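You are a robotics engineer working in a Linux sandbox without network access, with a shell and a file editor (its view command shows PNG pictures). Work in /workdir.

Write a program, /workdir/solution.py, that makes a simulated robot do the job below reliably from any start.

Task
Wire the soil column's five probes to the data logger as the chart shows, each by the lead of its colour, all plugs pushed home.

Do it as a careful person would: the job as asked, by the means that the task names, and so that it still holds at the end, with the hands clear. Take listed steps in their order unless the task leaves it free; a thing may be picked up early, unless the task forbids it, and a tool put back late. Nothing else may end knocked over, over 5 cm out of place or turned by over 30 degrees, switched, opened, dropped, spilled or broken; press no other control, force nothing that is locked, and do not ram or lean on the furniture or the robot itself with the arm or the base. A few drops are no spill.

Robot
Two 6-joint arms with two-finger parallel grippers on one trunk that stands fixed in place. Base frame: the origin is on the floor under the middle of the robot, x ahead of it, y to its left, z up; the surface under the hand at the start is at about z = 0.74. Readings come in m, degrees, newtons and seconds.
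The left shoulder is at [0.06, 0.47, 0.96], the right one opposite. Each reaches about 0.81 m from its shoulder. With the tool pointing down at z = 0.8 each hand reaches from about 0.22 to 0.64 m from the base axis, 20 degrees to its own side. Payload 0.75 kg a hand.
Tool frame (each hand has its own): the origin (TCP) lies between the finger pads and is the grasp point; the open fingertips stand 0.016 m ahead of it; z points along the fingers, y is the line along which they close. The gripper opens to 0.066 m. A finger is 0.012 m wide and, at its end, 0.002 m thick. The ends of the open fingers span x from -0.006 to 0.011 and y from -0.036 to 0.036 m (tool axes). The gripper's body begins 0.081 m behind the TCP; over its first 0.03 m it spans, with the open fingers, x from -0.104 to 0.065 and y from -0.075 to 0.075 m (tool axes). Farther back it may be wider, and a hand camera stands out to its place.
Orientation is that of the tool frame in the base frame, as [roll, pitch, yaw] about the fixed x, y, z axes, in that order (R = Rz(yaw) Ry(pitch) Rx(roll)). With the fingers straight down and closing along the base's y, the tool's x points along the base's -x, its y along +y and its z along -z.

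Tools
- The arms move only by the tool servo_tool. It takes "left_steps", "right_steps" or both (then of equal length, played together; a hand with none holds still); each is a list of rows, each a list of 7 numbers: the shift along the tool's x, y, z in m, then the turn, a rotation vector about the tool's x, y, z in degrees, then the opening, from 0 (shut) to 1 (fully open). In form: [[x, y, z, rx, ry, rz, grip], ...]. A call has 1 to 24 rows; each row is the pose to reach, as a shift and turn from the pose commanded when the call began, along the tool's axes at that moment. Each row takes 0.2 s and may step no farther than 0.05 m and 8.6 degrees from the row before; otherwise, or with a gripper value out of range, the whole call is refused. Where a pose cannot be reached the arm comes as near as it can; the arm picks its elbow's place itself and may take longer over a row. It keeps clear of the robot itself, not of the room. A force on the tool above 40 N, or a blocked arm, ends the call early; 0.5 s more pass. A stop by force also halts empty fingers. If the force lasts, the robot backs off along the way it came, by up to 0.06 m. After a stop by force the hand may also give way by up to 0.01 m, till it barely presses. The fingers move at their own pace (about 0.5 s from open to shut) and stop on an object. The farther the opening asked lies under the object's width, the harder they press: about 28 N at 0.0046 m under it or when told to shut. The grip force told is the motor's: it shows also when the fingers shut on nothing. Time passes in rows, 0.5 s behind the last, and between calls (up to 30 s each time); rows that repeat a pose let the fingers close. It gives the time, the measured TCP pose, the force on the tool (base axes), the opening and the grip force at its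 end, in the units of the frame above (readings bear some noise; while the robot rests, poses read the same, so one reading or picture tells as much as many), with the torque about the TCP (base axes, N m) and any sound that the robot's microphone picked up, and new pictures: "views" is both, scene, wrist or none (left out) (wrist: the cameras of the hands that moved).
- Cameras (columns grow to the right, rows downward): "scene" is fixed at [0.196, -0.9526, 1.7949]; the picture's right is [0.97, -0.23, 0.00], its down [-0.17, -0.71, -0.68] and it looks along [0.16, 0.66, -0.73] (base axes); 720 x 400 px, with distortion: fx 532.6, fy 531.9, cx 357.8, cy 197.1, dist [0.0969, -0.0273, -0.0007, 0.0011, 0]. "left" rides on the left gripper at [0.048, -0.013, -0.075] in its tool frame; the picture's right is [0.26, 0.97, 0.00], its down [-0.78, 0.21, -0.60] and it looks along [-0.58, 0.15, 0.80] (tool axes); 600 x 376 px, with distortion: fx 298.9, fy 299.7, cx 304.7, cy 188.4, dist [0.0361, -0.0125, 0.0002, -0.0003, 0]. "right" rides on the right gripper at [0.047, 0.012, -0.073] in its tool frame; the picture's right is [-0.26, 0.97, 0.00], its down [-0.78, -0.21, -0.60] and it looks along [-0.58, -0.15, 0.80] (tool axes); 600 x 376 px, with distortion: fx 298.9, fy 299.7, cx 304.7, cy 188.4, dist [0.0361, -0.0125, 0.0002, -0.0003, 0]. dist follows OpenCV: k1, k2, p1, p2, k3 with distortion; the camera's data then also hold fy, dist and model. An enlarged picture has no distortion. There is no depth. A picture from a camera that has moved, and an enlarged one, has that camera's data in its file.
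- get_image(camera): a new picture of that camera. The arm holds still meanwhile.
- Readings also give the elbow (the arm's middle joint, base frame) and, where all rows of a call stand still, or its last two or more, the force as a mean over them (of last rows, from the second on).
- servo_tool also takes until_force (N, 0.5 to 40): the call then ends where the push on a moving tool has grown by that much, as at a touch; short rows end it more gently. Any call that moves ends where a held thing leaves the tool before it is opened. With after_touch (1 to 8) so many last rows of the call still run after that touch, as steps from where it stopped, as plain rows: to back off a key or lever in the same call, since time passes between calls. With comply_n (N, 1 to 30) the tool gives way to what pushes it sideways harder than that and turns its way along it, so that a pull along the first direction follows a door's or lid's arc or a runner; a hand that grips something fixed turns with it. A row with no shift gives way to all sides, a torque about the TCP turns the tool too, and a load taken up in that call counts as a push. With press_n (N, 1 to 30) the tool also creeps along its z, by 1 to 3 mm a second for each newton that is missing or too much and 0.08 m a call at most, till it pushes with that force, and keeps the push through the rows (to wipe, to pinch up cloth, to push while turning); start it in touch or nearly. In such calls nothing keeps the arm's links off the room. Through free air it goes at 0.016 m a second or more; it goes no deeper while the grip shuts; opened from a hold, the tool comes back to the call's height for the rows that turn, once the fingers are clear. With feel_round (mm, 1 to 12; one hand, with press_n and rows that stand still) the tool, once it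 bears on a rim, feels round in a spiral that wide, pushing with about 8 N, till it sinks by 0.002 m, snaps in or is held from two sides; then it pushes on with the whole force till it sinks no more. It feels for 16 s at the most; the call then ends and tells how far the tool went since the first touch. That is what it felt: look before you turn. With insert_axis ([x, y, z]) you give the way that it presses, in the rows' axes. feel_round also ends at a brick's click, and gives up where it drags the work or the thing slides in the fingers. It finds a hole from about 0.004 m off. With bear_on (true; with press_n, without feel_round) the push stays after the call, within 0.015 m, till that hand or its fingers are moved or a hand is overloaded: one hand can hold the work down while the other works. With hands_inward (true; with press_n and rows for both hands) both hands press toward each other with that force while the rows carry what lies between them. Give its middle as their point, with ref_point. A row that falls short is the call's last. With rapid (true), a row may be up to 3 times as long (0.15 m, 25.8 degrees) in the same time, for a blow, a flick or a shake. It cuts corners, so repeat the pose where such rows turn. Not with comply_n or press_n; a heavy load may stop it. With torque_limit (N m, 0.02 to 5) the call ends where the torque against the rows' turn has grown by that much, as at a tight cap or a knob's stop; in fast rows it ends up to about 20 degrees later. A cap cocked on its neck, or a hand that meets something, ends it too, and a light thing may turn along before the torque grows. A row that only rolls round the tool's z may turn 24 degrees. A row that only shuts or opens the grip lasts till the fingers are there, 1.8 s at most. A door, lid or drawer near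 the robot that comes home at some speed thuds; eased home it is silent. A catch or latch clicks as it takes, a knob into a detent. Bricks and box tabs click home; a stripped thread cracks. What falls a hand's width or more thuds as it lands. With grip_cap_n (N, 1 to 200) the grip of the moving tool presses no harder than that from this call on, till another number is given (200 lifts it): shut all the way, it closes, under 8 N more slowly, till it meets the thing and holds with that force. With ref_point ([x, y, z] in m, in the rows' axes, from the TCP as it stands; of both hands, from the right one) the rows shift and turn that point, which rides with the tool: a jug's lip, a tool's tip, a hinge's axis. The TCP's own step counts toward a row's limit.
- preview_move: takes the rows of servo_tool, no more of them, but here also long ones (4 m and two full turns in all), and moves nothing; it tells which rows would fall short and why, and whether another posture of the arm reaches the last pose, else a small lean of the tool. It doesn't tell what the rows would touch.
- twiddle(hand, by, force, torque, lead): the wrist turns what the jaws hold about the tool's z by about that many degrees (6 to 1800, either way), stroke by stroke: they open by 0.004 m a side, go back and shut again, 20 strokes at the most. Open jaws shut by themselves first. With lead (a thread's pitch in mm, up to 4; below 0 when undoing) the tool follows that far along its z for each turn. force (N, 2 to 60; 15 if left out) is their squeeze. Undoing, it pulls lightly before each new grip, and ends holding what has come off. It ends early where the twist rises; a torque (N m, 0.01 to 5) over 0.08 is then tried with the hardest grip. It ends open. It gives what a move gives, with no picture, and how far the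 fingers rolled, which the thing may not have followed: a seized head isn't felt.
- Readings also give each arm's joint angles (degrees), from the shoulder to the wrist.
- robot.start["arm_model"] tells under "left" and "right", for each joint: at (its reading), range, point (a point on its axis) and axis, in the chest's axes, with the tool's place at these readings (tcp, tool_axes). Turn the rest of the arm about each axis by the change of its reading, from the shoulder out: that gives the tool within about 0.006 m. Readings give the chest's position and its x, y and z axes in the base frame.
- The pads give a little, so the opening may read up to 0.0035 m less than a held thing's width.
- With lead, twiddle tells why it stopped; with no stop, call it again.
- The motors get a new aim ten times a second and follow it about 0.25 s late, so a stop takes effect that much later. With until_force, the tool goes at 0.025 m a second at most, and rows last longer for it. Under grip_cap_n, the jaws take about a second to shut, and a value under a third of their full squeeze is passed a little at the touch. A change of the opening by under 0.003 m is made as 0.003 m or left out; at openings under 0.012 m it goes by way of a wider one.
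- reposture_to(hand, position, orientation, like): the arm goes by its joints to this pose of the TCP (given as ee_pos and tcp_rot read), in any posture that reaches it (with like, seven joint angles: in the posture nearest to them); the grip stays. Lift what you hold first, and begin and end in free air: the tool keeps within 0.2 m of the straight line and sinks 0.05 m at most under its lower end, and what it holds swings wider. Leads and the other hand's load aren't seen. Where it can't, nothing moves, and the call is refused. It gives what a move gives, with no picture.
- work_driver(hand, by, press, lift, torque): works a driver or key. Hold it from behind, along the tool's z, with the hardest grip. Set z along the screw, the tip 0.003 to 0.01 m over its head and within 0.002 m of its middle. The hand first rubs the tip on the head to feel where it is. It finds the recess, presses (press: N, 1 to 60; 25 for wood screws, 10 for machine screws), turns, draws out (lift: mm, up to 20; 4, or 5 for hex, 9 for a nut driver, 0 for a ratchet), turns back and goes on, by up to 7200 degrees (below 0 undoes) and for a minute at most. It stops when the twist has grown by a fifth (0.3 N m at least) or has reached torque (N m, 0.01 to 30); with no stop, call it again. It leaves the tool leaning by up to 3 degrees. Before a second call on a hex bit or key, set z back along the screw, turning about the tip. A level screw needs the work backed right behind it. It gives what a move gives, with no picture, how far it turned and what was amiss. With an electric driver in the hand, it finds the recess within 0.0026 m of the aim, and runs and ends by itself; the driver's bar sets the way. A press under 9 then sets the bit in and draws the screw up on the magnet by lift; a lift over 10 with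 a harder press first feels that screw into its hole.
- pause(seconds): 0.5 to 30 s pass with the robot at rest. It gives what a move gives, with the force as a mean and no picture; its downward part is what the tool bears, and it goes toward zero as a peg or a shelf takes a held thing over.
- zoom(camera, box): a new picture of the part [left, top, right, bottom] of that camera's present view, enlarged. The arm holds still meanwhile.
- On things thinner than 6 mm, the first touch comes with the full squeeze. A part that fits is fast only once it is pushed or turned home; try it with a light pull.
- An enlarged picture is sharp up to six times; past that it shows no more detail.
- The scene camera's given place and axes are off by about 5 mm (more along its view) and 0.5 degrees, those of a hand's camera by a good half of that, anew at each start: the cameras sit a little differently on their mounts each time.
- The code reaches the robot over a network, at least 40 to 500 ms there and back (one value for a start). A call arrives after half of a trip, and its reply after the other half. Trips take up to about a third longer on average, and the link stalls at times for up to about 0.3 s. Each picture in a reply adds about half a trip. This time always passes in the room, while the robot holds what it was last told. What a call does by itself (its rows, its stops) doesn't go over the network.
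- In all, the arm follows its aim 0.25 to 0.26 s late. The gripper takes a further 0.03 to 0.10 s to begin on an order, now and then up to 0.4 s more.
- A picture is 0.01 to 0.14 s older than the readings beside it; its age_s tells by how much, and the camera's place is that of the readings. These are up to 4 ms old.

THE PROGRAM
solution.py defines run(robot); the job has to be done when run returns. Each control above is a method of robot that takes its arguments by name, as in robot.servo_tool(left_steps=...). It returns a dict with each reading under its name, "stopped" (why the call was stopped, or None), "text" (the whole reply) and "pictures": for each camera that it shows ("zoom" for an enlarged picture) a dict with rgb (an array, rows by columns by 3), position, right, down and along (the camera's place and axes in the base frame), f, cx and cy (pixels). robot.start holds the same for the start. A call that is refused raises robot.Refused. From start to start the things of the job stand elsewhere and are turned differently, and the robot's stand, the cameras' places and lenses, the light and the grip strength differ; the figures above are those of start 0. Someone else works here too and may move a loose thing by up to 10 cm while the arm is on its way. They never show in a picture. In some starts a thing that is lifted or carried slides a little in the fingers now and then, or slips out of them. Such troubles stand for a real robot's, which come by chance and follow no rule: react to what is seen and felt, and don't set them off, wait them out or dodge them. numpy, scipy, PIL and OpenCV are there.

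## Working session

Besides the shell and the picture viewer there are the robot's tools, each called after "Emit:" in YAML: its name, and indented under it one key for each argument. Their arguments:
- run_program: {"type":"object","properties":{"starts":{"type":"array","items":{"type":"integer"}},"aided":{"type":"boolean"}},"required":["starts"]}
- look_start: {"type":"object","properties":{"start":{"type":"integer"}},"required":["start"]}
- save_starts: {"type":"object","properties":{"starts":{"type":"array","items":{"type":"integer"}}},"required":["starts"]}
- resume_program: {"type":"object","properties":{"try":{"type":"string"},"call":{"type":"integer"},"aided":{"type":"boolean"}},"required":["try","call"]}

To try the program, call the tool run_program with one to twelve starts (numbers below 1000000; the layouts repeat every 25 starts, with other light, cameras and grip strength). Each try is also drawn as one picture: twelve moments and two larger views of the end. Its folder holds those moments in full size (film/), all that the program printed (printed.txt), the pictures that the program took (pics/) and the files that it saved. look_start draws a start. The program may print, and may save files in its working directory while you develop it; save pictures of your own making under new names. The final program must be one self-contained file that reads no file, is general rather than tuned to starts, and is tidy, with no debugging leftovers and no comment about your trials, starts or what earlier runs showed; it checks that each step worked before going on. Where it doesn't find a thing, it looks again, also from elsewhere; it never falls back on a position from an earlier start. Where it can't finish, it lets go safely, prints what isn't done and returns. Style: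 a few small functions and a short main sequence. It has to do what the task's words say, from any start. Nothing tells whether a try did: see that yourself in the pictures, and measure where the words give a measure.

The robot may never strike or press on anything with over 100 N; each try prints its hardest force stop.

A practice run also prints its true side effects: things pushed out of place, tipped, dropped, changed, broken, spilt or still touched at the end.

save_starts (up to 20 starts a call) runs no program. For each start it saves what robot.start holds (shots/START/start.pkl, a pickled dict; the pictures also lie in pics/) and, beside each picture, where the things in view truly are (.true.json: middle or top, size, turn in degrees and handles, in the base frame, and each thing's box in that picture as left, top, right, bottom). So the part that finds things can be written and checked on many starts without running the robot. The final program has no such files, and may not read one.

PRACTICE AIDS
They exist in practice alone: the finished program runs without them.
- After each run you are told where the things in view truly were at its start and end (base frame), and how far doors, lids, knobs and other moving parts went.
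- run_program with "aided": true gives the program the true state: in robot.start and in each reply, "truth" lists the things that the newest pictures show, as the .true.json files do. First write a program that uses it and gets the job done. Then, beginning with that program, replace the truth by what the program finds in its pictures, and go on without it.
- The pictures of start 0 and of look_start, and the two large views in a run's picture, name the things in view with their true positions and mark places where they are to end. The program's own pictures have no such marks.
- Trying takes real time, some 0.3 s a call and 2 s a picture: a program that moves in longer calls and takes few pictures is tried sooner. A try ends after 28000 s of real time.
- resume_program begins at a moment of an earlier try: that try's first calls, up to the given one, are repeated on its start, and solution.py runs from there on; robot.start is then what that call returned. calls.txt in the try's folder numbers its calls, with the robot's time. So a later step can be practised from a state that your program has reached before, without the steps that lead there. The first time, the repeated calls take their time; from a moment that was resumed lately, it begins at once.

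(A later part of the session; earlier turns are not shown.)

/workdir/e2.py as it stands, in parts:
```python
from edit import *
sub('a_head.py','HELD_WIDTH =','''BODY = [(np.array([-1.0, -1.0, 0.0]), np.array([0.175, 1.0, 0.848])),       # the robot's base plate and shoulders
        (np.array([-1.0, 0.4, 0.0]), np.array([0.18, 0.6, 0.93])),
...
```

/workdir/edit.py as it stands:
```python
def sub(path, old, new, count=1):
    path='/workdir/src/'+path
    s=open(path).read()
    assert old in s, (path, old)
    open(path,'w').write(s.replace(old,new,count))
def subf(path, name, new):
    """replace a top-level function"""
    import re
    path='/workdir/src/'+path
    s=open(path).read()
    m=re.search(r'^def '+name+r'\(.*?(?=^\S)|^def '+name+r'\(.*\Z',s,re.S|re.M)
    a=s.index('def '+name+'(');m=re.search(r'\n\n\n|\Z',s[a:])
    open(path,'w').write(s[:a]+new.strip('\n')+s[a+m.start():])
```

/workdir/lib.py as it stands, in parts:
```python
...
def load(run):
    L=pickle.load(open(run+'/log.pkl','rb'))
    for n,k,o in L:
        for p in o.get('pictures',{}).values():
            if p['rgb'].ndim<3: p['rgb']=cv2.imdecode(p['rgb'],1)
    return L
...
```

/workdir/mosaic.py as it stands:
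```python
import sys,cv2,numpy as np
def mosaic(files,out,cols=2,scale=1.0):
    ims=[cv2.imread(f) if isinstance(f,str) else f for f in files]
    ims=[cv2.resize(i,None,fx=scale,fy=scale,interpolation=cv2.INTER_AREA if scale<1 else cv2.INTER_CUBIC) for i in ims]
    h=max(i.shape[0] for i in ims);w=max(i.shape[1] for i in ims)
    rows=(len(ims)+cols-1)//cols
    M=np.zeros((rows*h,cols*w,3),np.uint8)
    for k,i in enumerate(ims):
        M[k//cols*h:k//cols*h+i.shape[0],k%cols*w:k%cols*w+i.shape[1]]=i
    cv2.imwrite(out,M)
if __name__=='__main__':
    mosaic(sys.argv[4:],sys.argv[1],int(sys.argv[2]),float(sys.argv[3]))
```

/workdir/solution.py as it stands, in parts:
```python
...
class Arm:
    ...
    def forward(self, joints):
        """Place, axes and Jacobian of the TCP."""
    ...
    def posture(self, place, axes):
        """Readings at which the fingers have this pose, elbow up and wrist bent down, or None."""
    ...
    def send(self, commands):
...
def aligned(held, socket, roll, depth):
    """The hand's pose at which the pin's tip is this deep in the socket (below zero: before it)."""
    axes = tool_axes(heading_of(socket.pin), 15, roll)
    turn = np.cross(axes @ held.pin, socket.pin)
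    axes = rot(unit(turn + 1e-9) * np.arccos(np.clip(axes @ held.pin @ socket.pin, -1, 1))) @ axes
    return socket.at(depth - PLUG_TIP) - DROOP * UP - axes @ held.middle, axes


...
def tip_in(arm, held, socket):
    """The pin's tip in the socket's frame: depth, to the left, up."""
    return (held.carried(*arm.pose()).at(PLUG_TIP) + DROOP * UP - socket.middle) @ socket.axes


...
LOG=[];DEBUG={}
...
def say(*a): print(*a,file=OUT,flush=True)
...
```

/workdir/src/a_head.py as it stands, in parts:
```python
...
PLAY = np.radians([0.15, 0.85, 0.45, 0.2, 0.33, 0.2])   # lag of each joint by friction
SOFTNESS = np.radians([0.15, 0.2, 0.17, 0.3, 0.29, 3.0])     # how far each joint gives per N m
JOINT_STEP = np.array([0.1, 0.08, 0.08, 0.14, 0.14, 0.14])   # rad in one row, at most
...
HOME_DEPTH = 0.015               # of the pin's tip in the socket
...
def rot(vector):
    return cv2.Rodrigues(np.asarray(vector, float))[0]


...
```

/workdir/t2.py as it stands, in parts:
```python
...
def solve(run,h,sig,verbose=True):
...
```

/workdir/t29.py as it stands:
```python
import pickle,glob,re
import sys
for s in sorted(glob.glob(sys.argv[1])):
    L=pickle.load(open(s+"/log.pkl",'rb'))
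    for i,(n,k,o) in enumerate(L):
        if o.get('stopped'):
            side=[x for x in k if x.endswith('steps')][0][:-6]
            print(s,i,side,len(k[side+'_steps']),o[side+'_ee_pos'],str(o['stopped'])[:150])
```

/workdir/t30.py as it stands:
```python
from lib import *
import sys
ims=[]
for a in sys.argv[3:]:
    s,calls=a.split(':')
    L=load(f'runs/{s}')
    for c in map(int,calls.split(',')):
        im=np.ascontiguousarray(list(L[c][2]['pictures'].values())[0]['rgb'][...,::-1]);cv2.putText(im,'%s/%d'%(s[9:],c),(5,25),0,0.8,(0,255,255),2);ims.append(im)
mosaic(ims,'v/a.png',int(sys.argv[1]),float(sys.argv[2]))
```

View /workdir/v/a.png

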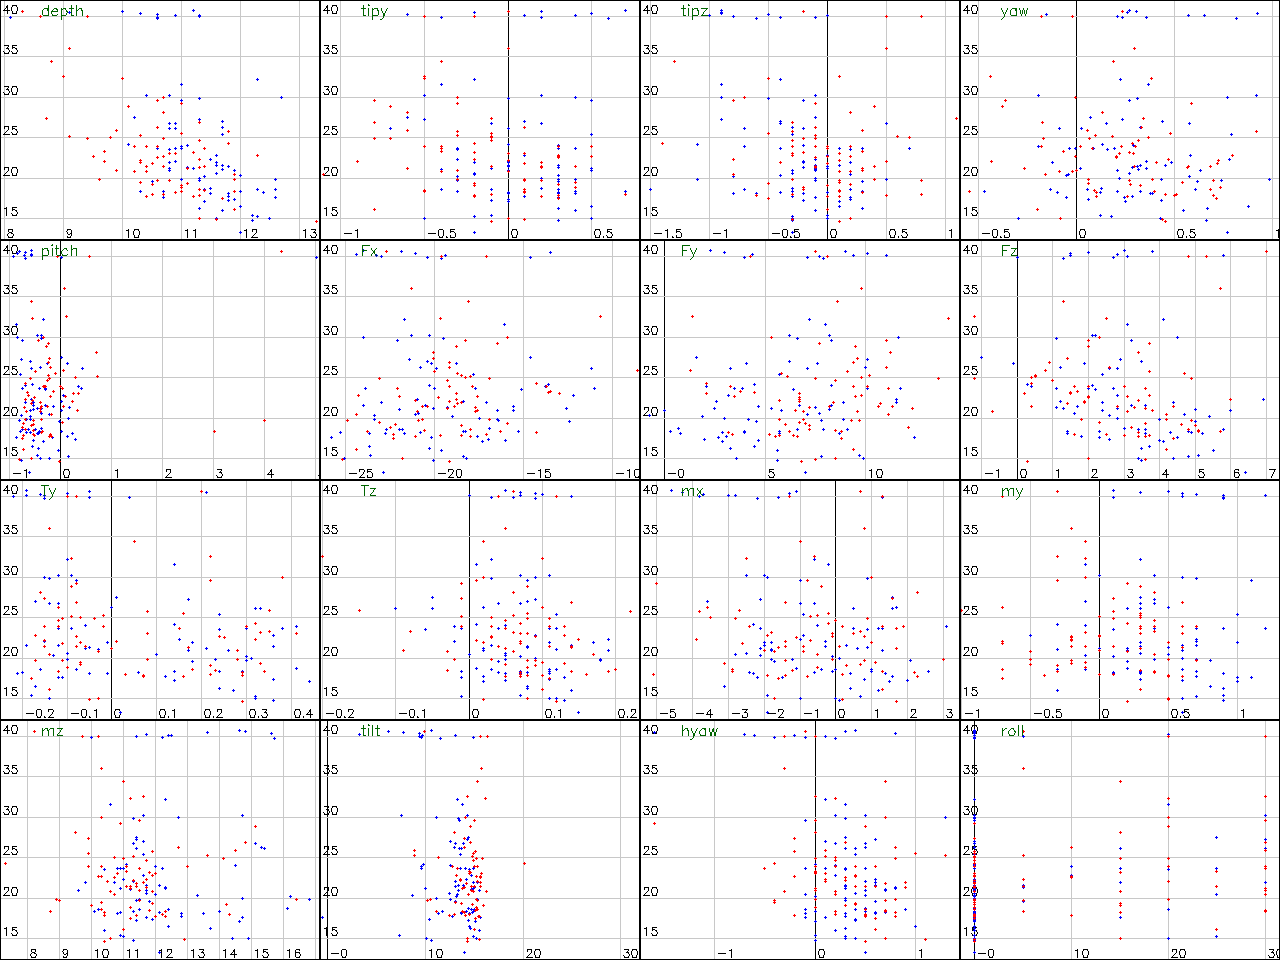

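```bash
cd /workdir && cat > e3.py <<'EOF'
from edit import *
sub('a_head.py','[0.15, 0.2, 0.17, 0.3, 0.29, 3.0]','[0.3, 0.2, 0.17, 0.6, 0.33, 3.0]')
EOF
python e3.py; cat > exp_push.py <<'EOF'

WIG={'y+':(3,0,0,0),'y-':(-3,0,0,0),'z+':(0,4,0,0),'z-':(0,-4,0,0),'yaw+':(0,0,0,2),'yaw-':(0,0,0,-2),'pit+':(0,0,2,0),'pit-':(0,0,-2,0),'0':(0,0,0,0)}
def push_home(arm, held, socket, roll):
    force, lead, tip = 3.0, np.zeros(3), tip_in(arm, held, socket)
    say('   tip',(tip*1000).round(1))
    rng=np.random.default_rng(len(LOG));todo=[]
    for _ in range(70):
        place, axes = aligned(held, socket, roll, tip[0])
        name=todo.pop() if todo else 'plain'
        fy,fz,pit,yaw=WIG.get(name,(0,0,0,0));fy*=arm.sign;yaw*=arm.sign
        R=rot(np.radians([0,pit,yaw]));place=socket.middle+R@(place-socket.middle);axes=R@axes
        goal = arm.posture(place + socket.axes @ lead, axes)
        jacobian = arm.forward(goal)[2]
        onward = np.linalg.solve(jacobian, np.r_[socket.pin, 0, 0, 0])
        reply = arm.send([goal + PLAY * np.sign(onward) + SOFTNESS * ((socket.axes@[force,fy,fz]) @ jacobian[:3])])
        last, tip = tip, tip_in(arm, held, socket)
        say('   push',len(LOG)-1,force,(tip*1000).round(1),arm.force,reply['stopped'],'SNAP' if 'snap' in reply['text'] else '','POP' if 'pop' in reply['text'] else '',name)
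        if reply["stopped"] or "snap" in reply["text"]:
            return not reply["stopped"]
        if name=='plain':
            lead = np.clip(lead - tip * [0, 0.5, 0.5], -0.003, 0.003)
            if force>=12 and tip[0]>0.005 and tip[0] - last[0] < 0.0012: todo=list(rng.permutation(list(WIG)))
        if tip[0] > HOME_DEPTH + 0.008 or force > (13 if tip[0] < 0.005 else 32):
            break
        if not todo and tip[0] - last[0] < 0.0012:
            force += 2 if tip[0] < 0.005 else 3 if force<12 else 4
    return False
EOF
cat src/*.py exp_push.py > solution.py
```

```text
(no output)
```

Emit:
run_program:
  starts: [4,15,20,24,7,6,9,13]
  aided: true

```text
start 4: the program ran to its end; ended at 1202 s after 866 calls; force stops 0; side effects: none; picture: runs/023_start4/film.png
truly, at the start (base frame, m): red lead middle [0.491, 0.022, 0.743]; red plug middle [0.5, 0.379, 0.747], turned 1.0 degrees; red plug middle [0.487, -0.336, 0.747], turned -5.0 degrees; yellow lead middle [0.47, 0.082, 0.744]; yellow plug middle [0.508, 0.442, 0.747], turned 2.0 degrees; yellow plug middle [0.436, -0.28, 0.747], turned 175.0 degrees; green lead middle [0.259, 0.01, 0.743]; green plug middle [0.288, 0.373, 0.747], turned 175.0 degrees; green plug middle [0.231, -0.354, 0.747], turned 170.0 degrees; blue lead middle [0.408, 0.145, 0.743]; blue plug middle [0.423, 0.51, 0.747], turned 161.0 degrees; blue plug middle [0.392, -0.22, 0.747], turned 177.0 degrees; white lead middle [0.356, 0.124, 0.743]; white plug middle [0.378, 0.489, 0.747], turned 1.0 degrees; white plug middle [0.333, -0.24, 0.747], turned 176.0 degrees
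truly, at the end (base frame, m): red lead middle [0.423, 0.163, 0.755]; red plug middle [0.527, 0.42, 0.795], turned 89.0 degrees; red plug middle [0.527, -0.095, 0.795], turned -89.0 degrees; yellow lead middle [0.451, 0.11, 0.758]; yellow plug middle [0.526, 0.35, 0.795], turned -91.0 degrees; yellow plug middle [0.527, -0.05, 0.795], turned 91.0 degrees; green lead middle [0.384, 0.075, 0.763]; green plug middle [0.527, 0.28, 0.795], turned 88.0 degrees; green plug middle [0.526, -0.185, 0.795], turned -90.0 degrees; blue lead middle [0.395, 0.034, 0.76]; blue plug middle [0.527, 0.21, 0.795], turned 85.0 degrees; blue plug middle [0.527, -0.23, 0.795], turned -99.0 degrees; white lead middle [0.364, 0.044, 0.757]; white plug middle [0.526, 0.141, 0.795], turned -92.0 degrees; white plug middle [0.526, -0.14, 0.795], turned -89.0 degrees
the red plug sits badly in the fingers
All ten plugs are home.

start 15: the program ran to its end; ended at 1147 s after 919 calls; force stops 0; side effects: none; picture: runs/023_start15/film.png
truly, at the start (base frame, m): red lead middle [0.371, -0.046, 0.743]; red plug middle [0.388, 0.319, 0.747], turned 6.0 degrees; red plug middle [0.354, -0.41, 0.747], turned -2.0 degrees; yellow lead middle [0.506, 0.063, 0.743]; yellow plug middle [0.519, 0.428, 0.747], turned -1.0 degrees; yellow plug middle [0.493, -0.302, 0.747], turned 166.0 degrees; green lead middle [0.233, 0.106, 0.743]; green plug middle [0.237, 0.471, 0.747], turned 179.0 degrees; green plug middle [0.23, -0.259, 0.747], turned 174.0 degrees; blue lead middle [0.444, 0.178, 0.743]; blue plug middle [0.49, 0.54, 0.747], turned 156.0 degrees; blue plug middle [0.398, -0.184, 0.747], turned 172.0 degrees; white lead middle [0.305, 0.084, 0.743]; white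 plug middle [0.283, 0.448, 0.747], turned 8.0 degrees; white plug middle [0.325, -0.281, 0.747], turned -178.0 degrees
truly, at the end (base frame, m): red lead middle [0.394, 0.152, 0.76]; red plug middle [0.527, 0.42, 0.795], turned -86.0 degrees; red plug middle [0.527, -0.095, 0.795], turned -89.0 degrees; yellow lead middle [0.404, 0.115, 0.759]; yellow plug middle [0.527, 0.35, 0.795], turned -85.0 degrees; yellow plug middle [0.526, -0.05, 0.795], turned -89.0 degrees; green lead middle [0.384, 0.068, 0.76]; green plug middle [0.527, 0.28, 0.795], turned -86.0 degrees; green plug middle [0.527, -0.185, 0.795], turned -90.0 degrees; blue lead middle [0.407, 0.041, 0.763]; blue plug middle [0.526, 0.21, 0.795], turned 89.0 degrees; blue plug middle [0.527, -0.23, 0.795], turned -85.0 degrees; white lead middle [0.349, 0.007, 0.759]; white plug middle [0.527, 0.14, 0.795], turned -87.0 degrees; white plug middle [0.527, -0.14, 0.795], turned -89.0 degrees
the yellow plug sits badly in the fingers
All ten plugs are home.

start 20: the program ran to its end; ended at 963 s after 898 calls; force stops 0; side effects: none; picture: runs/023_start20/film.png
truly, at the start (base frame, m): red lead middle [0.455, -0.036, 0.744]; red plug middle [0.442, 0.326, 0.747], turned -4.0 degrees; red plug middle [0.454, -0.397, 0.747], turned 167.0 degrees; yellow lead middle [0.512, 0.102, 0.743]; yellow plug middle [0.501, 0.465, 0.747], turned 4.0 degrees; yellow plug middle [0.517, -0.261, 0.747], turned 179.0 degrees; green lead middle [0.293, 0.158, 0.743]; green plug middle [0.374, 0.507, 0.747], turned 169.0 degrees; green plug middle [0.242, -0.183, 0.747], turned -162.0 degrees; blue lead middle [0.424, 0.016, 0.743]; blue plug middle [0.439, 0.381, 0.747],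 turned -6.0 degrees; blue plug middle [0.41, -0.349, 0.747], turned 177.0 degrees; white lead middle [0.285, 0.008, 0.743]; white plug middle [0.238, 0.37, 0.747], turned 10.0 degrees; white plug middle [0.329, -0.354, 0.747], turned -174.0 degrees
truly, at the end (base frame, m): red lead middle [0.412, 0.149, 0.758]; red plug middle [0.527, 0.42, 0.795], turned -85.0 degrees; red plug middle [0.527, -0.095, 0.795], turned -89.0 degrees; yellow lead middle [0.424, 0.214, 0.765]; yellow plug middle [0.526, 0.35, 0.795], turned 90.0 degrees; yellow plug middle [0.527, -0.05, 0.795], turned -90.0 degrees; green lead middle [0.38, 0.059, 0.76]; green plug middle [0.527, 0.28, 0.795], turned -87.0 degrees; green plug middle [0.527, -0.185, 0.795], turned -92.0 degrees; blue lead middle [0.376, 0.011, 0.759]; blue plug middle [0.527, 0.21, 0.795], turned -89.0 degrees; blue plug middle [0.527, -0.23, 0.795], turned -87.0 degrees; white lead middle [0.348, 0.007, 0.76]; white plug middle [0.527, 0.14, 0.795], turned -90.0 degrees; white plug middle [0.526, -0.14, 0.795], turned -89.0 degrees
the blue plug was not found
All ten plugs are home.

start 24: the program ran to its end; ended at 1341 s after 1000 calls; force stops 0; side effects: none; picture: runs/023_start24/film.png
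truly, at the start (base frame, m): red lead middle [0.456, 0.065, 0.747]; red plug middle [0.491, 0.418, 0.747], turned 5.0 degrees; red plug middle [0.439, -0.293, 0.747], turned 176.0 degrees; yellow lead middle [0.473, 0.107, 0.744]; yellow plug middle [0.462, 0.467, 0.747], turned -2.0 degrees; yellow plug middle [0.478, -0.255, 0.747], turned 178.0 degrees; green lead middle [0.243, 0.012, 0.743]; green plug middle [0.255, 0.376, 0.747], turned 178.0 degrees; green plug middle [0.234, -0.353, 0.747], turned 172.0 degrees; blue lead middle [0.427, 0.22, 0.743]; blue plug middle [0.422, 0.584, 0.747], turned 5.0 degrees; blue plug middle [0.431, -0.145, 0.747], turned -180.0 degrees; white lead middle [0.324, 0.165, 0.743]; white plug middle [0.324, 0.53, 0.747], turned 5.0 degrees; white plug middle [0.322, -0.2, 0.747], turned 179.0 degrees
truly, at the end (base frame, m): red lead middle [0.445, 0.189, 0.755]; red plug middle [0.527, 0.47, 0.795], turned 89.0 degrees; red plug middle [0.527, -0.046, 0.795], turned -89.0 degrees; yellow lead middle [0.435, 0.145, 0.757]; yellow plug middle [0.527, 0.4, 0.795], turned 90.0 degrees; yellow plug middle [0.527, -0.001, 0.795], turned -89.0 degrees; green lead middle [0.382, 0.102, 0.761]; green plug middle [0.526, 0.33, 0.795], turned 87.0 degrees; green plug middle [0.527, -0.135, 0.795], turned -90.0 degrees; blue lead middle [0.403, 0.085, 0.763]; blue plug middle [0.527, 0.26, 0.795], turned -92.0 degrees; blue plug middle [0.526, -0.18, 0.795], turned -89.0 degrees; white lead middle [0.357, 0.064, 0.759]; white plug middle [0.527, 0.19, 0.795], turned -90.0 degrees; white plug middle [0.527, -0.09, 0.795], turned -90.0 degrees
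the yellow plug sits badly in the fingers
All ten plugs are home.

start 7: the program ran to its end; ended at 1123 s after 899 calls; force stops 0; side effects: none; picture: runs/023_start7/film.png
truly, at the start (base frame, m): red lead middle [0.376, -0.093, 0.743]; red plug middle [0.359, 0.271, 0.747], turned 13.0 degrees; red plug middle [0.393, -0.458, 0.747], turned 4.0 degrees; yellow lead middle [0.449, 0.108, 0.743]; yellow plug middle [0.46, 0.47, 0.747], turned 2.0 degrees; yellow plug middle [0.444, -0.256, 0.747], turned 4.0 degrees; green lead middle [0.25, 0.011, 0.743]; green plug middle [0.274, 0.375, 0.747], turned 176.0 degrees; green plug middle [0.227, -0.353, 0.747], turned 171.0 degrees; blue lead middle [0.464, 0.105, 0.744]; blue plug middle [0.529, 0.463, 0.747], turned 170.0 degrees; blue plug middle [0.399, -0.253, 0.747], turned -10.0 degrees; white lead middle [0.346, 0.002, 0.743]; white plug middle [0.315, 0.366, 0.747], turned 10.0 degrees; white plug middle [0.376, -0.362, 0.747], turned -176.0 degrees
truly, at the end (base frame, m): red lead middle [0.397, 0.098, 0.761]; red plug middle [0.527, -0.145, 0.795], turned -89.0 degrees; yellow lead middle [0.401, 0.08, 0.758]; yellow plug middle [0.527, -0.1, 0.795], turned -89.0 degrees; green lead middle [0.387, 0.005, 0.761]; green plug middle [0.527, 0.23, 0.795], turned -89.0 degrees; green plug middle [0.527, -0.235, 0.795], turned -91.0 degrees; blue lead middle [0.402, -0.009, 0.762]; blue plug middle [0.527, 0.16, 0.795], turned -91.0 degrees; blue plug middle [0.527, -0.28, 0.795], turned -90.0 degrees; white lead middle [0.371, -0.01, 0.758]; white plug middle [0.526, 0.09, 0.795], turned -91.0 degrees; white plug middle [0.527, -0.19, 0.795], turned 89.0 degrees
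the blue plug has to be gripped anew
All ten plugs are home.

start 6: the program ran to its end; ended at 1620 s after 1339 calls; force stops 8, the hardest at 48 N; side effects: none; picture: runs/023_start6/film.png
truly, at the start (base frame, m): red lead middle [0.423, -0.041, 0.744]; red plug middle [0.502, 0.316, 0.747], turned -18.0 degrees; red plug middle [0.38, -0.403, 0.747], turned 172.0 degrees; yellow lead middle [0.437, -0.073, 0.744]; yellow plug middle [0.382, 0.283, 0.747], turned 7.0 degrees; yellow plug middle [0.501, -0.43, 0.747], turned -174.0 degrees; green lead middle [0.317, -0.032, 0.743]; green plug middle [0.305, 0.333, 0.747], turned -178.0 degrees; green plug middle [0.331, -0.397, 0.747], turned 176.0 degrees; blue lead middle [0.464, 0.058, 0.746]; blue plug middle [0.476, 0.374, 0.749], turned 174.0 degrees; blue plug middle [0.451, -0.292, 0.747], turned 0.0 degrees; white lead middle [0.478, -0.001, 0.743]; white plug middle [0.445, 0.354, 0.747], turned -14.0 degrees; white plug middle [0.502, -0.364, 0.747], turned -175.0 degrees
truly, at the end (base frame, m): red lead middle [0.454, 0.088, 0.76]; red plug middle [0.576, 0.37, 0.795], turned -88.0 degrees; red plug middle [0.577, -0.145, 0.795], turned -90.0 degrees; yellow lead middle [0.453, 0.024, 0.752]; yellow plug middle [0.577, 0.3, 0.795], turned -86.0 degrees; yellow plug middle [0.57, -0.216, 0.747], turned -47.0 degrees; green lead middle [0.464, -0.037, 0.768]; green plug middle [0.576, 0.23, 0.795], turned -88.0 degrees; green plug middle [0.571, -0.235, 0.796], turned 160.0 degrees; blue lead middle [0.458, -0.021, 0.757]; blue plug middle [0.576, 0.16, 0.795], turned -90.0 degrees; blue plug middle [0.577, -0.28, 0.795], turned -88.0 degrees; white lead middle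 [0.441, -0.03, 0.757]; white plug middle [0.576, 0.09, 0.795], turned -91.0 degrees; white plug middle [0.577, -0.19, 0.795], turned -89.0 degrees
the yellow plug was not found
the right arm was stopped
the right arm was stopped
the right arm was stopped
the yellow plug has to be gripped anew
the yellow plug has to be gripped anew
the yellow plug was not found
the right arm was stopped
the right arm was stopped
the yellow plug was not found
the green plug has moved
the right arm was stopped
the right arm was stopped
the right arm was stopped
the right arm was stopped
Not plugged into the logger: green, yellow

start 9: the program ran to its end; ended at 1097 s after 946 calls; force stops 0; side effects: none; picture: runs/023_start9/film.png
truly, at the start (base frame, m): red lead middle [0.454, 0.02, 0.743]; red plug middle [0.436, 0.384, 0.747], turned 12.0 degrees; red plug middle [0.472, -0.345, 0.747], turned 4.0 degrees; yellow lead middle [0.518, 0.107, 0.743]; yellow plug middle [0.514, 0.472, 0.747], turned 2.0 degrees; yellow plug middle [0.523, -0.258, 0.747], turned 168.0 degrees; green lead middle [0.296, 0.059, 0.743]; green plug middle [0.303, 0.423, 0.747], turned 179.0 degrees; green plug middle [0.29, -0.306, 0.747], turned 173.0 degrees; blue lead middle [0.56, -0.012, 0.743]; blue plug middle [0.54, 0.352, 0.747], turned 166.0 degrees; blue plug middle [0.58, -0.377, 0.747], turned -178.0 degrees; white lead middle [0.383, 0.117, 0.743]; white plug middle [0.386, 0.482, 0.747], turned 4.0 degrees; white plug middle [0.379, -0.248, 0.747], turned 179.0 degrees
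truly, at the end (base frame, m): red lead middle [0.454, 0.143, 0.758]; red plug middle [0.576, 0.42, 0.795], turned -62.0 degrees; red plug middle [0.577, -0.095, 0.795], turned -89.0 degrees; yellow lead middle [0.475, 0.127, 0.759]; yellow plug middle [0.577, 0.35, 0.795], turned 87.0 degrees; yellow plug middle [0.576, -0.05, 0.795], turned -89.0 degrees; green lead middle [0.439, 0.052, 0.759]; green plug middle [0.577, 0.28, 0.795], turned 87.0 degrees; green plug middle [0.577, -0.185, 0.795], turned -91.0 degrees; blue lead middle [0.464, -0.02, 0.755]; blue plug middle [0.577, 0.21, 0.795], turned -89.0 degrees; blue plug middle [0.577, -0.23, 0.795], turned -91.0 degrees; white lead middle [0.417, 0.047, 0.757]; white plug middle [0.577, 0.14, 0.795], turned -90.0 degrees; white plug middle [0.577, -0.141, 0.795], turned -89.0 degrees
the red plug sits badly in the fingers
All ten plugs are home.

start 13: the program ran to its end; ended at 1375 s after 1192 calls; force stops 2, the hardest at 46 N; side effects: none; picture: runs/023_start13/film.png
truly, at the start (base frame, m): red lead middle [0.5, 0.137, 0.743]; red plug middle [0.549, 0.495, 0.747], turned -5.0 degrees; red plug middle [0.355, -0.183, 0.747], turned 131.0 degrees; yellow lead middle [0.526, 0.056, 0.743]; yellow plug middle [0.514, 0.419, 0.747], turned -173.0 degrees; yellow plug middle [0.525, -0.305, 0.747], turned 14.0 degrees; green lead middle [0.294, -0.053, 0.743]; green plug middle [0.284, 0.312, 0.747], turned -179.0 degrees; green plug middle [0.306, -0.418, 0.747], turned 176.0 degrees; blue lead middle [0.461, -0.026, 0.743]; blue plug middle [0.524, 0.329, 0.751], turned 134.0 degrees; blue plug middle [0.434, -0.391, 0.747], turned 165.0 degrees; white lead middle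 [0.493, 0.154, 0.745]; white plug middle [0.462, 0.51, 0.747], turned 173.0 degrees; white plug middle [0.547, -0.195, 0.747], turned 2.0 degrees
truly, at the end (base frame, m): red lead middle [0.487, 0.09, 0.756]; red plug middle [0.576, 0.37, 0.795], turned 88.0 degrees; red plug middle [0.577, -0.146, 0.795], turned -87.0 degrees; yellow lead middle [0.479, 0.039, 0.757]; yellow plug middle [0.577, 0.3, 0.795], turned 88.0 degrees; yellow plug middle [0.577, -0.101, 0.795], turned -89.0 degrees; green lead middle [0.462, 0.019, 0.757]; green plug middle [0.576, 0.23, 0.795], turned -85.0 degrees; green plug middle [0.576, -0.235, 0.795], turned -91.0 degrees; blue lead middle [0.438, -0.033, 0.757]; blue plug middle [0.576, 0.16, 0.795], turned -89.0 degrees; blue plug middle [0.577, -0.28, 0.795], turned -91.0 degrees; white lead middle [0.474, 0.039, 0.757]; white plug middle [0.577, 0.09, 0.795], turned -90.0 degrees; white plug middle [0.577, -0.19, 0.795], turned 91.0 degrees
the place is out of reach
the red plug sits badly in the fingers
the yellow plug sits badly in the fingers
All ten plugs are home.
```

```bash
cd /workdir; cat > wig.py <<'EOF'
import sys,glob,collections,numpy as np
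T=collections.defaultdict(lambda:[0,0]);F=[];n=0
for f in sorted(glob.glob(sys.argv[1]+'/out.txt')):
    for l in open(f):
        w=l.split()
        if w and w[0]=='tip':n+=1
        if w and w[0]=='push':
            if float(w[2])>=12: T[w[-1]][0]+='SNAP' in l;T[w[-1]][1]+=1
            if 'SNAP' in l:F.append(float(w[2]))
print(dict(T));print(len(F),'/',n,sorted(collections.Counter(F).items()))
EOF
python wig.py 'runs/023_*'; python t29.py 'runs/023_*' | cut -c1-150; grep -E "==|TROUBLE|BROKE|plan|grip|close|hover|seat" runs/023_start6/out.txt | grep -v " to \[" | awk '/== right/{f=1} f' | cut -c1-130 | head -130
```

```text
{'plain': [6, 132], 'pit+': [5, 57], 'y-': [10, 50], 'z-': [5, 42], 'yaw-': [17, 57], 'pit-': [17, 52], 'y+': [5, 50], 'yaw+': [4, 48], 'z+': [7, 50], '0': [3, 41]}
79 / 86 [(12.0, 53), (13.0, 4), (14.0, 15), (16.0, 7)]
runs/023_start13 878 right 1 [0.5812, -0.1457, 0.8053] stopped in row 1 (right hand): the force on the tool passed its limit at 46 N (the readings are
runs/023_start13 990 right 1 [0.5736, -0.1021, 0.8019] stopped in row 1 (right hand): the force on the tool passed its limit at 40 N (the readings are
runs/023_start6 715 right 5 [0.5199, -0.2477, 0.8085] stopped in row 5 (right hand): the force on the tool passed its limit at 40 N (the readings are 
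runs/023_start6 778 right 1 [0.5408, -0.2244, 0.7561] stopped in row 1 (right hand): the force on the tool passed its limit at 40 N (the readings are 
runs/023_start6 804 right 5 [0.5166, -0.2493, 0.7983] stopped in row 5 (right hand): the force on the tool passed its limit at 40 N (the readings are 
runs/023_start6 950 right 1 [0.5786, -0.233, 0.8037] stopped in row 1 (right hand): the force on the tool passed its limit at 40 N (the readings are f
runs/023_start6 1062 right 5 [0.5665, -0.2331, 0.7704] stopped in row 4 (right hand): the force on the tool passed its limit at 48 N (the readings are
runs/023_start6 1063 right 16 [0.5611, -0.2325, 0.7719] stopped in row 5 (right hand): the force on the tool passed its limit at 43 N (the readings ar
runs/023_start6 1244 right 1 [0.5408, -0.2141, 0.7624] stopped in row 1 (right hand): the arm was blocked (hand on something outside); the commanded p
runs/023_start6 1277 right 5 [0.5519, -0.2427, 0.7737] stopped in row 5 (right hand): the force on the tool passed its limit at 46 N (the readings are
runs/023_start6 1278 right 16 [0.5451, -0.2408, 0.773] stopped in row 5 (right hand): the force on the tool passed its limit at 40 N (the readings are
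runs/023_start6 1280 right 6 [0.5393, -0.2448, 0.8134] stopped in row 6 (right hand): the arm was blocked; the commanded pose is now the measured one
== right white 442 [ 0.4886 -0.3194  0.7454] -77 1.0
  close 449 [([0.488, -0.317, 0.746], -76, -0.01, 0.89)]
  plan (0, 0, 15, 0, 0.028)
  hover 457 [ 0.4884 -0.3184  0.7432] -0.03 -75.7 0.88
  grip 0.0125 [-0.0018  0.0023  0.0117] [2.1 1.6 4.3]
   seat 503 [-0.5 -0.5 -0.5 -0.2  0.3] 1.0
== right yellow 504 [ 0.4838 -0.3508  0.7452] -79 0.92
  close 509 []
  close 512 []
TROUBLE 512 the yellow plug was not found
== right blue 521 [ 0.4303 -0.2833  0.7462] -99 1.0
  close 527 [([0.427, -0.277, 0.745], -87, -0.01, 0.89)]
  plan (0, 0, 15, 0, 0.028)
  hover 535 [ 0.4262 -0.2788  0.7434] -0.02 -87.2 0.88
  grip 0.0125 [-0.0011  0.0033  0.0104] [-5.8 -1.  11. ]
   seat 575 [0.8 0.5 0.3 0.  0.3] 0.99
== right red 576 [ 0.39  -0.281  0.746] -95 1.0
  close 582 [([0.392, -0.28, 0.746], -95, -0.01, 0.88)]
  plan (0, 0, 15, 0, 0.028)
  hover 589 [ 0.3918 -0.2809  0.744 ] -0.02 -95.0 0.89
  grip 0.0125 [-0.0017 -0.0009  0.0113] [-1.6 -1.4  2.3]
   seat 638 [-0.2 -0.2  0.   0.3  4.3] 0.99
== right green 639 [ 0.3295 -0.3828  0.7454] -88 0.88
  close 643 [([0.329, -0.382, 0.746], -88, -0.01, 0.88)]
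  plan (0, 0, 15, 0, 0.028)
  hover 650 [ 0.329  -0.3827  0.7443] -0.02 -87.9 0.88
  grip 0.0123 [-0.0014  0.0025  0.0108] [-1.1 -0.5  6.8]
   seat 694 [-0.2 -0.7 -1.  -1.  -0.7] 0.99
== right yellow 695 [ 0.5629 -0.2039  0.7464] 37 0.91
  close 699 [([0.564, -0.203, 0.744], 38, -0.01, 0.91)]
  plan (0.04, 0, 15, 0, 0.024)
  hover 709 [ 0.5637 -0.2045  0.7431] -0.02 37.3 0.7
  grip 0.0002 [-0.0372  0.0036  0.0243] [ 4.1 -1.9  9.7]
TROUBLE 715 the right arm was stopped
== right yellow 754 [ 0.5645 -0.2037  0.7451] 39 0.95
  close 758 []
  close 767 [([0.565, -0.205, 0.745], 37, 0.0, 0.62)]
  plan (0.04, 0, 15, 0, 0.021)
  hover 775 [ 0.5737 -0.1992  0.7326] 0.25 36.1 0.83
TROUBLE 778 the right arm was stopped
== right yellow 786 [ 0.5628 -0.2048  0.7464] 37 0.87
  close 791 [([0.564, -0.204, 0.744], 38, -0.01, 0.92)]
  plan (0.04, 0, 10, 0, 0.028)
  hover 798 [ 0.5651 -0.2042  0.7421] -0.02 37.4 0.69
  grip 0.0 [-0.0405  0.0091  0.0197] [-2.  -6.1  8.6]
TROUBLE 804 the right arm was stopped
== right yellow 812 [ 0.565  -0.2109  0.7463] 45 0.89
  close 819 [([0.565, -0.212, 0.746], 45, -0.01, 0.69)]
  plan (0.04, 0, 15, -20, 0.024)
  hover 826 [ 0.5655 -0.2111  0.7435] -0.01 45.1 0.88
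  grip 0.0 [-0.0389  0.0013  0.0247] [ 0.9 -1.8  2.6]
TROUBLE 834 the yellow plug has to be gripped anew
== right yellow 841 [ 0.5651 -0.2116  0.7463] 45 0.85
  close 844 [([0.567, -0.211, 0.744], 45, -0.01, 0.89)]
  plan (0.04, 0, 10, -10, 0.021)
  hover 854 [ 0.5656 -0.212   0.7439] -0.01 43.5 0.62
  grip 0.0 [-0.0398  0.0019  0.0199] [ 4.6  0.3 -0.6]
TROUBLE 862 the yellow plug has to be gripped anew
   seat 873 [3.8 1.3 0.5 0.3 0.3] 1.0
   seat 878 [1.  0.3 0.  0.  0. ] 1.0
   seat 886 [0.5 0.3 0.3 0.5 0.8] 1.0
   seat 890 [ 0.3 -0.2 -0.2 -0.2  0. ] 1.0
   seat 893 [0.8 0.8 0.5 0.8 1. ] 1.0
   seat 903 [ 0.  -0.2 -0.5 -0.2  0. ] 1.0
   seat 909 [4.8 4.3 4.3 4.3 4.3] 0.98
   seat 957 [4.8 4.5 4.3 4.3 4.3] 0.98
   seat 963 [0.3 0.3 0.3 0.3 0.8] 1.0
   seat 970 [ 0.  -0.2  0.   0.3  0.8] 0.99
   seat 978 [] 0.82
== right yellow 1018 [ 0.5656 -0.2124  0.7461] 45 0.85
  close 1022 []
  close 1029 []
TROUBLE 1029 the yellow plug was not found
== right green 1039 [ 0.5984 -0.2361  0.7473] 1 0.95
  close 1046 [([0.592, -0.232, 0.75], 1, 0.0, 0.7)]
  plan (0.02, 0, 15, 0, 0.021)
  hover 1056 [ 0.5963 -0.232   0.7506] 0.0 -0.0 0.27
  grip 0.0048 [-0.0178 -0.0039  0.0193] [6.3 3.4 8.6]
TROUBLE 1062 the right arm was stopped
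BROKE OFF 1063 the right arm was stopped
   seat 1071 [3.8 1.  0.5 0.3 0.3] 1.0
   seat 1075 [1.3 0.8 0.3 0.3 0.3] 0.99
   seat 1080 [0.5 0.5 0.3 0.5 0.5] 1.0
   seat 1085 [ 0.  -0.2 -0.5 -0.2  0. ] 1.0
   seat 1089 [0.5 0.5 0.5 0.8 1. ] 1.0
   seat 1096 [-0.5 -0.7 -0.7 -0.5 -0.2] 1.0
   seat 1102 [4.8 4.3 4.3 4.3 4.3] 0.98
   seat 1106 [0.3 0.3 0.3 0.5 1. ] 1.0
   seat 1113 [0.  0.  0.  0.3 6. ] 0.99
   seat 1121 [] 0.82
== right yellow 1156 [ 0.5662 -0.2113  0.745 ] 43 1.0
  close 1159 []
  close 1166 []
TROUBLE 1166 the yellow plug was not found
== right green 1172 [ 0.5989 -0.2366  0.747 ] 1 0.94
  close 1179 []
  close 1183 [([0.577, -0.213, 0.749], 2, 0.0, 0.84)]
  plan (0, 0, 15, 15, 0.028)
  hover 1189 [ 0.5763 -0.2164  0.749 ] 0.0 -5.2 0.09
TROUBLE 1189 the green plug has moved
== right yellow 1227 [ 0.5643 -0.2127  0.7463] 43 0.88
  close 1230 [([0.565, -0.212, 0.744], 43, -0.01, 0.86)]
  plan (0.02, 0, 15, -20, 0.024)
  hover 1238 [ 0.5665 -0.2122  0.7426] -0.01 42.6 0.88
TROUBLE 1244 the right arm was stopped
== right green 1255 [ 0.5986 -0.2364  0.7472] 1 0.94
  close 1262 [([0.585, -0.251, 0.75], 1, 0.0, 0.8)]
  plan (0.02, 0, 15, -20, 0.021)
  hover 1269 [ 0.5869 -0.2488  0.7487] 0.0 4.3 0.31
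  grip 0.004 [-0.021  -0.0075  0.0191] [11.2  9.8  0.1]
TROUBLE 1277 the right arm was stopped
BROKE OFF 1278 the right arm was stopped
   seat 1289 [3.8 1.  0.3 0.3 0.3] 1.0
   seat 1295 [1.3 0.5 0.3 0.3 0.3] 1.0
   seat 1301 [0.5 0.5 0.3 0.5 0.8] 0.99
   seat 1305 [ 0.  -0.2 -0.2 -0.2  0.3] 1.0
   seat 1309 [0.8 0.5 0.5 0.5 0.8] 1.0
   seat 1316 [0.5 0.3 0.  0.  0.3] 1.0
   seat 1321 [5.  4.8 4.8 4.8 5. ] 0.99
   seat 1326 [1.3 0.5 0.5 0.3 0.5] 1.0
   seat 1331 [ 0.  -0.2 -0.2  0.   0.5] 0.99
   seat 1337 [] 0.82
```

```bash
cd /workdir && python t30.py 3 0.7 023_start6:441,509,512,527,582,699,709,909,1046 2>&1 | tail -1; python - <<'EOF'
from lib import *
L=load('runs/023_start6');last=None
for i,(n,k,o) in enumerate(L):
    if 'pictures' in o and o['pictures'] and 400<i<720:
        y=[t['centre'] for t in o.get('truth',[]) if t['name']=='yellow plug' and t['centre'][1]<0]
        if y and y!=last:print(i,n,y);last=y
EOF
grep -E "^   (7[01][0-9]|77[0-9]) r" runs/023_start6/out.txt | cut -c1-200
```

```text
402 zoom [[0.488, -0.374, 0.747]]
408 zoom [[0.488, -0.371, 0.747]]
433 zoom [[0.485, -0.357, 0.747]]
467 zoom [[0.475, -0.249, 0.835]]
476 zoom [[0.553, -0.189, 0.782]]
481 zoom [[0.564, -0.194, 0.773]]
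503 zoom [[0.568, -0.208, 0.747]]
   701 r to [ 0.5287 -0.2304  0.8659] err [-2.   0.6  1. ] [0.3 0.3 0.1] F [ 7.4  3.6 -1.8] w 0.0242 t 814.2  []
   702 r to [ 0.5287 -0.2304  0.7909] err [1.6 1.8 8. ] [ 0.5 -0.6 -0.2] F [1.2 0.7 3.4] w 0.0242 t 815.8  []
   710 r to [ 0.5284 -0.2313  0.775 ] err [1.9 0.2 3.9] [-0.1 -0.5  0.2] F [-5.2 -2.8  3.8] w 0.024 t 823.8  []
   711 r to [ 0.5284 -0.2313  0.764 ] err [ 5.  -0.6  4.6] [ 0.6 -1.  -0.1] F [5.4 0.4 5.5] w 0.0238 t 824.7  []
   712 r to [ 0.5284 -0.2313  0.758 ] err [ 6.  -1.6  4.6] [ 0.3 -1.2 -0.1] F [ 1.  -2.2 10. ] w 0.0235 t 825.5  []
   713 r to [ 0.5284 -0.2313  0.7555] err [ 4.9 -0.5  4.7] [ 0.5 -0.9 -0.4] F [ 5.6 -0.8 11.8] w 0.0233 t 826.4  []
   715 r to [ 0.5165 -0.2404  0.8402] err [  3.1  -3.3 -35.9] [-0.9  1.  -0.7] F [ 9.9  3.  -8.5] w 0.0004 t 829.8  ['heard: pop']
   717 r to [ 0.511  -0.25    0.8623] err [-3.3 -0.  -8.1]  F [ 8.4  4.1 -2.8] w 0.0275 t 833.1  []
   718 r to [ 0.5077 -0.25    0.88  ] err [-0.5 -1.8  0.8]  F [ 0.2  0.6 -4. ] w 0.066 t 834.4  []
   719 r to [ 0.33 -0.27  0.98] err [2.1 0.9 3.9] [ 0.4 -0.7 -0.1] F [ 6.9  3.7 -0.4] w 0.066 t 837.3  []
   770 r to [ 0.5291 -0.2315  0.7912] err [2.  0.7 5.8] [ 0.4 -0.8 -0.6] F [2.6 0.7 3. ] w 0.0205 t 903.6  []
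   776 r to [ 0.5366 -0.2262  0.7521] err [2.5 0.4 1.7] [ 0.2 -0.5  0.3] F [2.4 1.7 3.4] w 0.0205 t 910.4  []
   777 r to [ 0.5366 -0.2262  0.7411] err [ 3.2  0.4 11.5] [ 0.2 -0.8  0.2] F [-19.3 -11.7  23.4] w 0.0207 t 911.2  []
   778 r to [ 0.5366 -0.2262  0.7351] err [ 4.9  1.6 17.6] [ 0.4 -1.3  0.1] F [-4.  -1.3  7.3] w 0.0207 t 912.2  []
```

View /workdir/v/a.png

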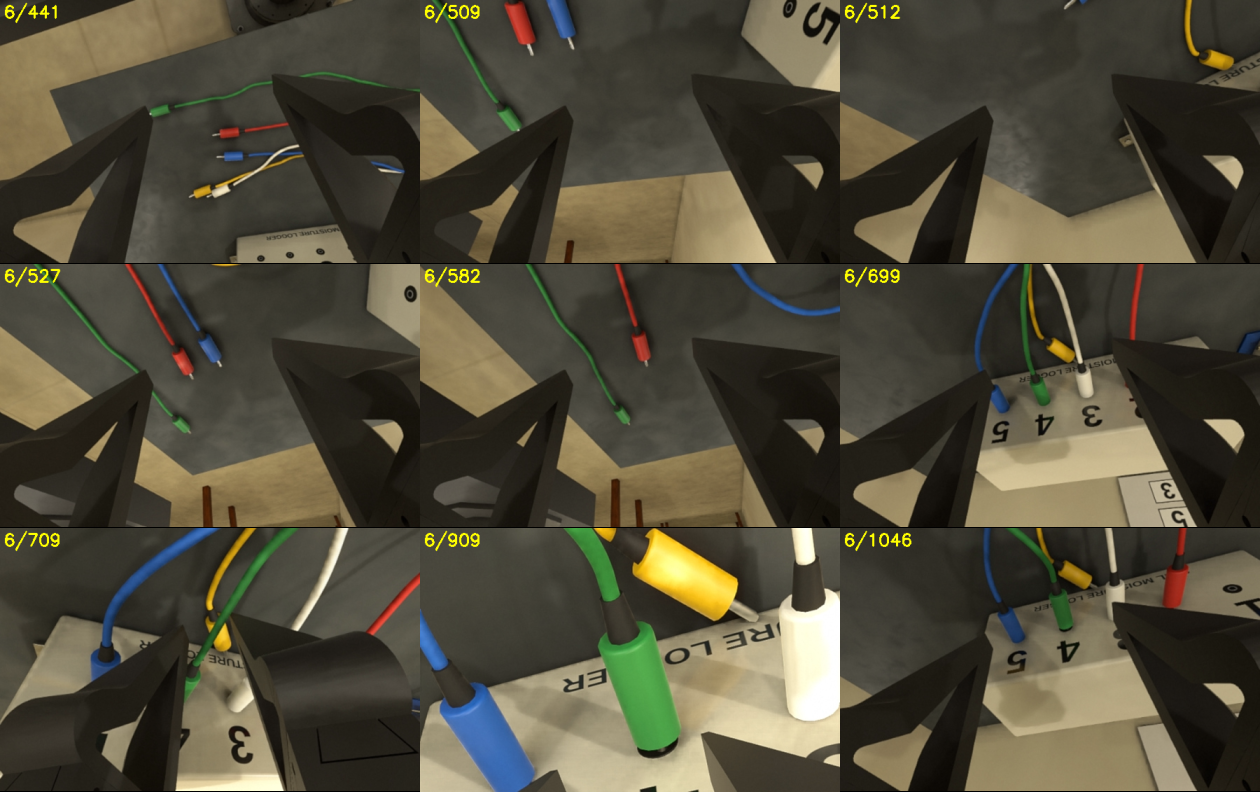

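```bash
cd /workdir && grep -v " to \[" runs/023_start6/out.txt | grep -A42 "seat 909" | cut -c1-100 | awk 'NR<12||NR%3==0'; echo; grep -v " to \[" runs/023_start13/out.txt | grep -B14 -A6 -E "push (878|990) " | cut -c1-100; grep -B12 -A4 "out of reach$" runs/023_start13/out.txt | cut -c1-170;  grep -h "plan" runs/019_*/out.txt runs/020_*/out.txt runs/023_*/out.txt | awk '{print $2,$3,$4}' | sort | uniq -c
```

```text
   seat 909 [4.8 4.3 4.3 4.3 4.3] 0.98
   socket [-1.1  0.4  1.4] 0.5
   tip [14.1  1.1  1.5]
   push 914 3.0 [14.2  1.3  1.1] [-16.2  -5.3   4.3] None   plain
   push 915 6.0 [14.3  1.3  0.7] [-19.1  -5.2   5. ] None   plain
   push 916 9.0 [14.3  1.4  0.7] [-21.2  -4.6   6.1] None   plain
   push 917 12.0 [14.4  1.5  0.7] [-22.5  -4.1   6.2] None   plain
   push 918 12.0 [14.5  1.5  0.6] [-26.3  -8.2   6.8] None   y-
   push 919 12.0 [14.9  1.4  0.3] [-18.8  -1.5  14.5] None   z-
   push 920 12.0 [14.7  1.3  0.5] [-27.2  -5.2   4.6] None   0
   push 921 12.0 [15.   2.   0.2] [-16.4   0.4  13.7] None   yaw-
   push 922 12.0 [15.   1.5  0.2] [-27.   -5.6   1.6] None   z+
   push 925 12.0 [16.5  1.2 -1.1] [-13.3   4.9  14.2] None   y+
   push 928 16.0 [17.5  1.7 -0.8] [-27.9  -1.    1.8] None   y+
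   push 931 16.0 [18.7  1.5 -2. ] [-26.9  -2.9   7.4] None   z-
   push 934 16.0 [19.9  1.4 -1.1] [-14.4   2.6  12.8] None   pit-
   push 937 20.0 [19.6  1.5 -1.6] [-27.6  -5.4  -0.9] None   plain
   push 940 20.0 [19.8  1.4 -1.7] [-28.8  -3.    3.3] None   0
   push 943 20.0 [21.1  2.1 -2.5] [-17.6   2.8  11.1] None   yaw-
   push 946 20.0 [22.4  1.3 -1.5] [-17.3   4.6  10.7] None   pit-
   push 949 24.0 [22.3  1.4 -2.1] [-29.4   0.5   1.1] None   y+
   socket [-1.2  0.3  1.2] 0.48

   push 864 20.0 [22.2  0.1 -0.5] [-32.2  -9.    2.6] None   yaw+
   push 865 20.0 [22.3  0.6 -0.6] [-27.4  -6.3   5.8] None   z+
   push 866 20.0 [22.3  0.6 -0.7] [-23.3  -3.6  10.5] None   0
   push 867 20.0 [22.3  1.4 -0.9] [-27.7  -5.5  12.6] None   yaw-
   push 868 24.0 [22.2  0.8 -0.8] [-27.1  -3.2   7.4] None   plain
   push 869 24.0 [22.2  0.  -0.6] [-33.3  -6.7   2.8] None   yaw+
   push 870 24.0 [22.1  0.9 -1.3] [-34.9  -9.4   1.5] None   pit+
   push 871 24.0 [22.4  0.8 -1.2] [-23.4  -3.6  13.6] None   y-
   push 872 24.0 [22.5  0.9 -1.2] [-31.8  -6.4   9.6] None   z+
   push 873 24.0 [22.5  0.8 -1.1] [-27.8  -2.8  16.1] None   z-
   push 874 24.0 [22.4  1.5 -1.2] [-35.7  -8.4  14.1] None   yaw-
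   push 875 24.0 [22.4  0.9 -1. ] [-36.3  -7.6   7.8] None   0
   push 876 24.0 [22.4  0.7 -1. ] [-34.3  -4.6   8.5] None   y+
   push 877 24.0 [22.6  0.7 -0.7] [-29.6  -3.2  16.5] None   pit-
   push 878 28.0 [21.4  0.3 -0.8] [-4.6 -2.9 -0.4] stopped in row 1 (right hand): the force on the t
   held 889 [ 3.9 -0.6  9.5] tilt -14.6 yaw -3.0 0.42 
  roll 0
TROUBLE 889 the red plug sits badly in the fingers
== right yellow 911 [ 0.475  -0.3124  0.746 ] -114 1.0
  close 918 [([0.471, -0.3, 0.744], -123, 0.02, 1.0)]
  plan (0, 0, 10, 0, 0.024)
--
   push 976 16.0 [14.3  0.9 -2.2] [-19.4  -1.6   0.3] None   0
   push 977 16.0 [14.6  0.9 -2.3] [-19.    1.    1.4] None   y+
   push 978 16.0 [14.6  0.9 -2.2] [-12.    3.6  -2.3] None   z+
   push 979 16.0 [15.1  0.8 -2.2] [-21.1  -5.1   0.4] None   y-
   push 980 16.0 [13.9  0.9 -2.5] [-27.   -6.   -1.6] None   pit+
   push 981 16.0 [14.3  1.1 -3.4] [-5.9  6.2  9.6] None   z-
   push 982 16.0 [15.   1.3 -2.7] [-5.5  5.9  7.4] None   pit-
   push 983 20.0 [15.2  0.8 -2.1] [-25.   -4.2  -2.1] None   plain
   push 984 20.0 [15.2  0.7 -2.3] [-27.2  -3.3   0. ] None   z-
   push 985 20.0 [15.1  0.7 -2.4] [-24.6  -2.   -1.7] None   0
   push 986 20.0 [14.3  1.  -2.4] [-30.1  -4.9  -2.3] None   yaw-
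   push 987 20.0 [14.6  0.9 -2.5] [-13.8   4.9   0.7] None   z+
   push 988 20.0 [16.5  0.8 -2.2] [-8.2  7.9  6.2] None   pit-
   push 989 20.0 [16.7  0.2 -1.7] [-27.8  -4.6  -3.7] None   yaw+
   push 990 20.0 [14.8  0.  -2.8] [4.8 3.6 5. ] stopped in row 1 (right hand): the force on the tool
   held 1002 [ 2.8 -0.2  8. ] tilt 6.3 yaw 0.0 0.84 
  roll 25
TROUBLE 1002 the yellow plug sits badly in the fingers
== right red 1015 [ 0.3986 -0.1814  0.7459] -51 0.86
  close 1022 [([0.39, -0.186, 0.745], -44, -0.01, 0.88)]
  plan (0, 0, 15, 0, 0.024)
   push 478 13.0 [ 5.7  0.7 -1.3] [-11.7  -0.2  -0.3] None   pit-
   push 479 13.0 [ 5.7 -0.1 -1.9] [-15.1   0.5   3.2] None   z-
   push 480 13.0 [ 5.7 -0.4 -2. ] [-15.4  -0.1   1.2] None   0
   push 481 13.0 [ 5.7 -0.3 -2.1] [-14.6   0.6   1.3] None   yaw-
   push 482 13.0 [ 6.2 -2.1 -2.9] [-13.9   0.5   0.3] None   y+
   push 483 13.0 [ 6.3 -1.8 -2.8] [-13.7  -0.6   1.1] None   y-
   push 484 13.0 [ 5.9 -1.7 -2.7] [-17.   -2.   -0.6] None   pit+
   push 485 13.0 [ 6.9 -1.4 -2.5] [-11.5   2.   -3.3] None   z+
   push 486 17.0 [ 8.  -1.1 -1.6] [-15.6   0.6  -0.1] None   plain
   push 487 17.0 [14.5 -2.1  3.6] [-6.8  3.6 -1.9] None   pit-
   push 488 17.0 [20.8 -3.2  9. ] [-18.9  -2.5   0.7] None   z+
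   push 489 17.0 [25.6 -2.   7.4] [-18.9  -2.2   5.2] None   z-
TROUBLE 493 the place is out of reach
   494 r to [ 0.4812 -0.3013  0.85  ] err [-1.2 -0.3 -1.9] [ 0.1  0.1 -0.5] F [ 7.1  3.7 -2. ] w 0.0127 t 587.2  []
   495 r to [ 0.4812 -0.3013  0.785 ] err [0.7 0.3 3.2] [ 0.1 -0.4 -0.6] F [2.2 0.5 2.1] w 0.0127 t 588.7  []
   496 r to [ 0.4812 -0.3013  0.77  ] err [ 0.  -1.   1.2] [-0.1  0.  -0.1] F [-1.1 -2.4  4.6] w 0.0127 t 589.6  []
   497 r to [ 0.4812 -0.3013  0.764 ] err [2.9 0.1 5. ] [-0.1 -0.6 -0.1] F [-8.5 -5.   9.9] w 0.0127 t 590.4  []
      5 (0, 0, 0,
     19 (0, 0, 10,
    334 (0, 0, 15,
      1 (0, 0, 22,
      5 (0.02, 0, 15,
      2 (0.04, 0, 10,
      3 (0.04, 0, 15,
```

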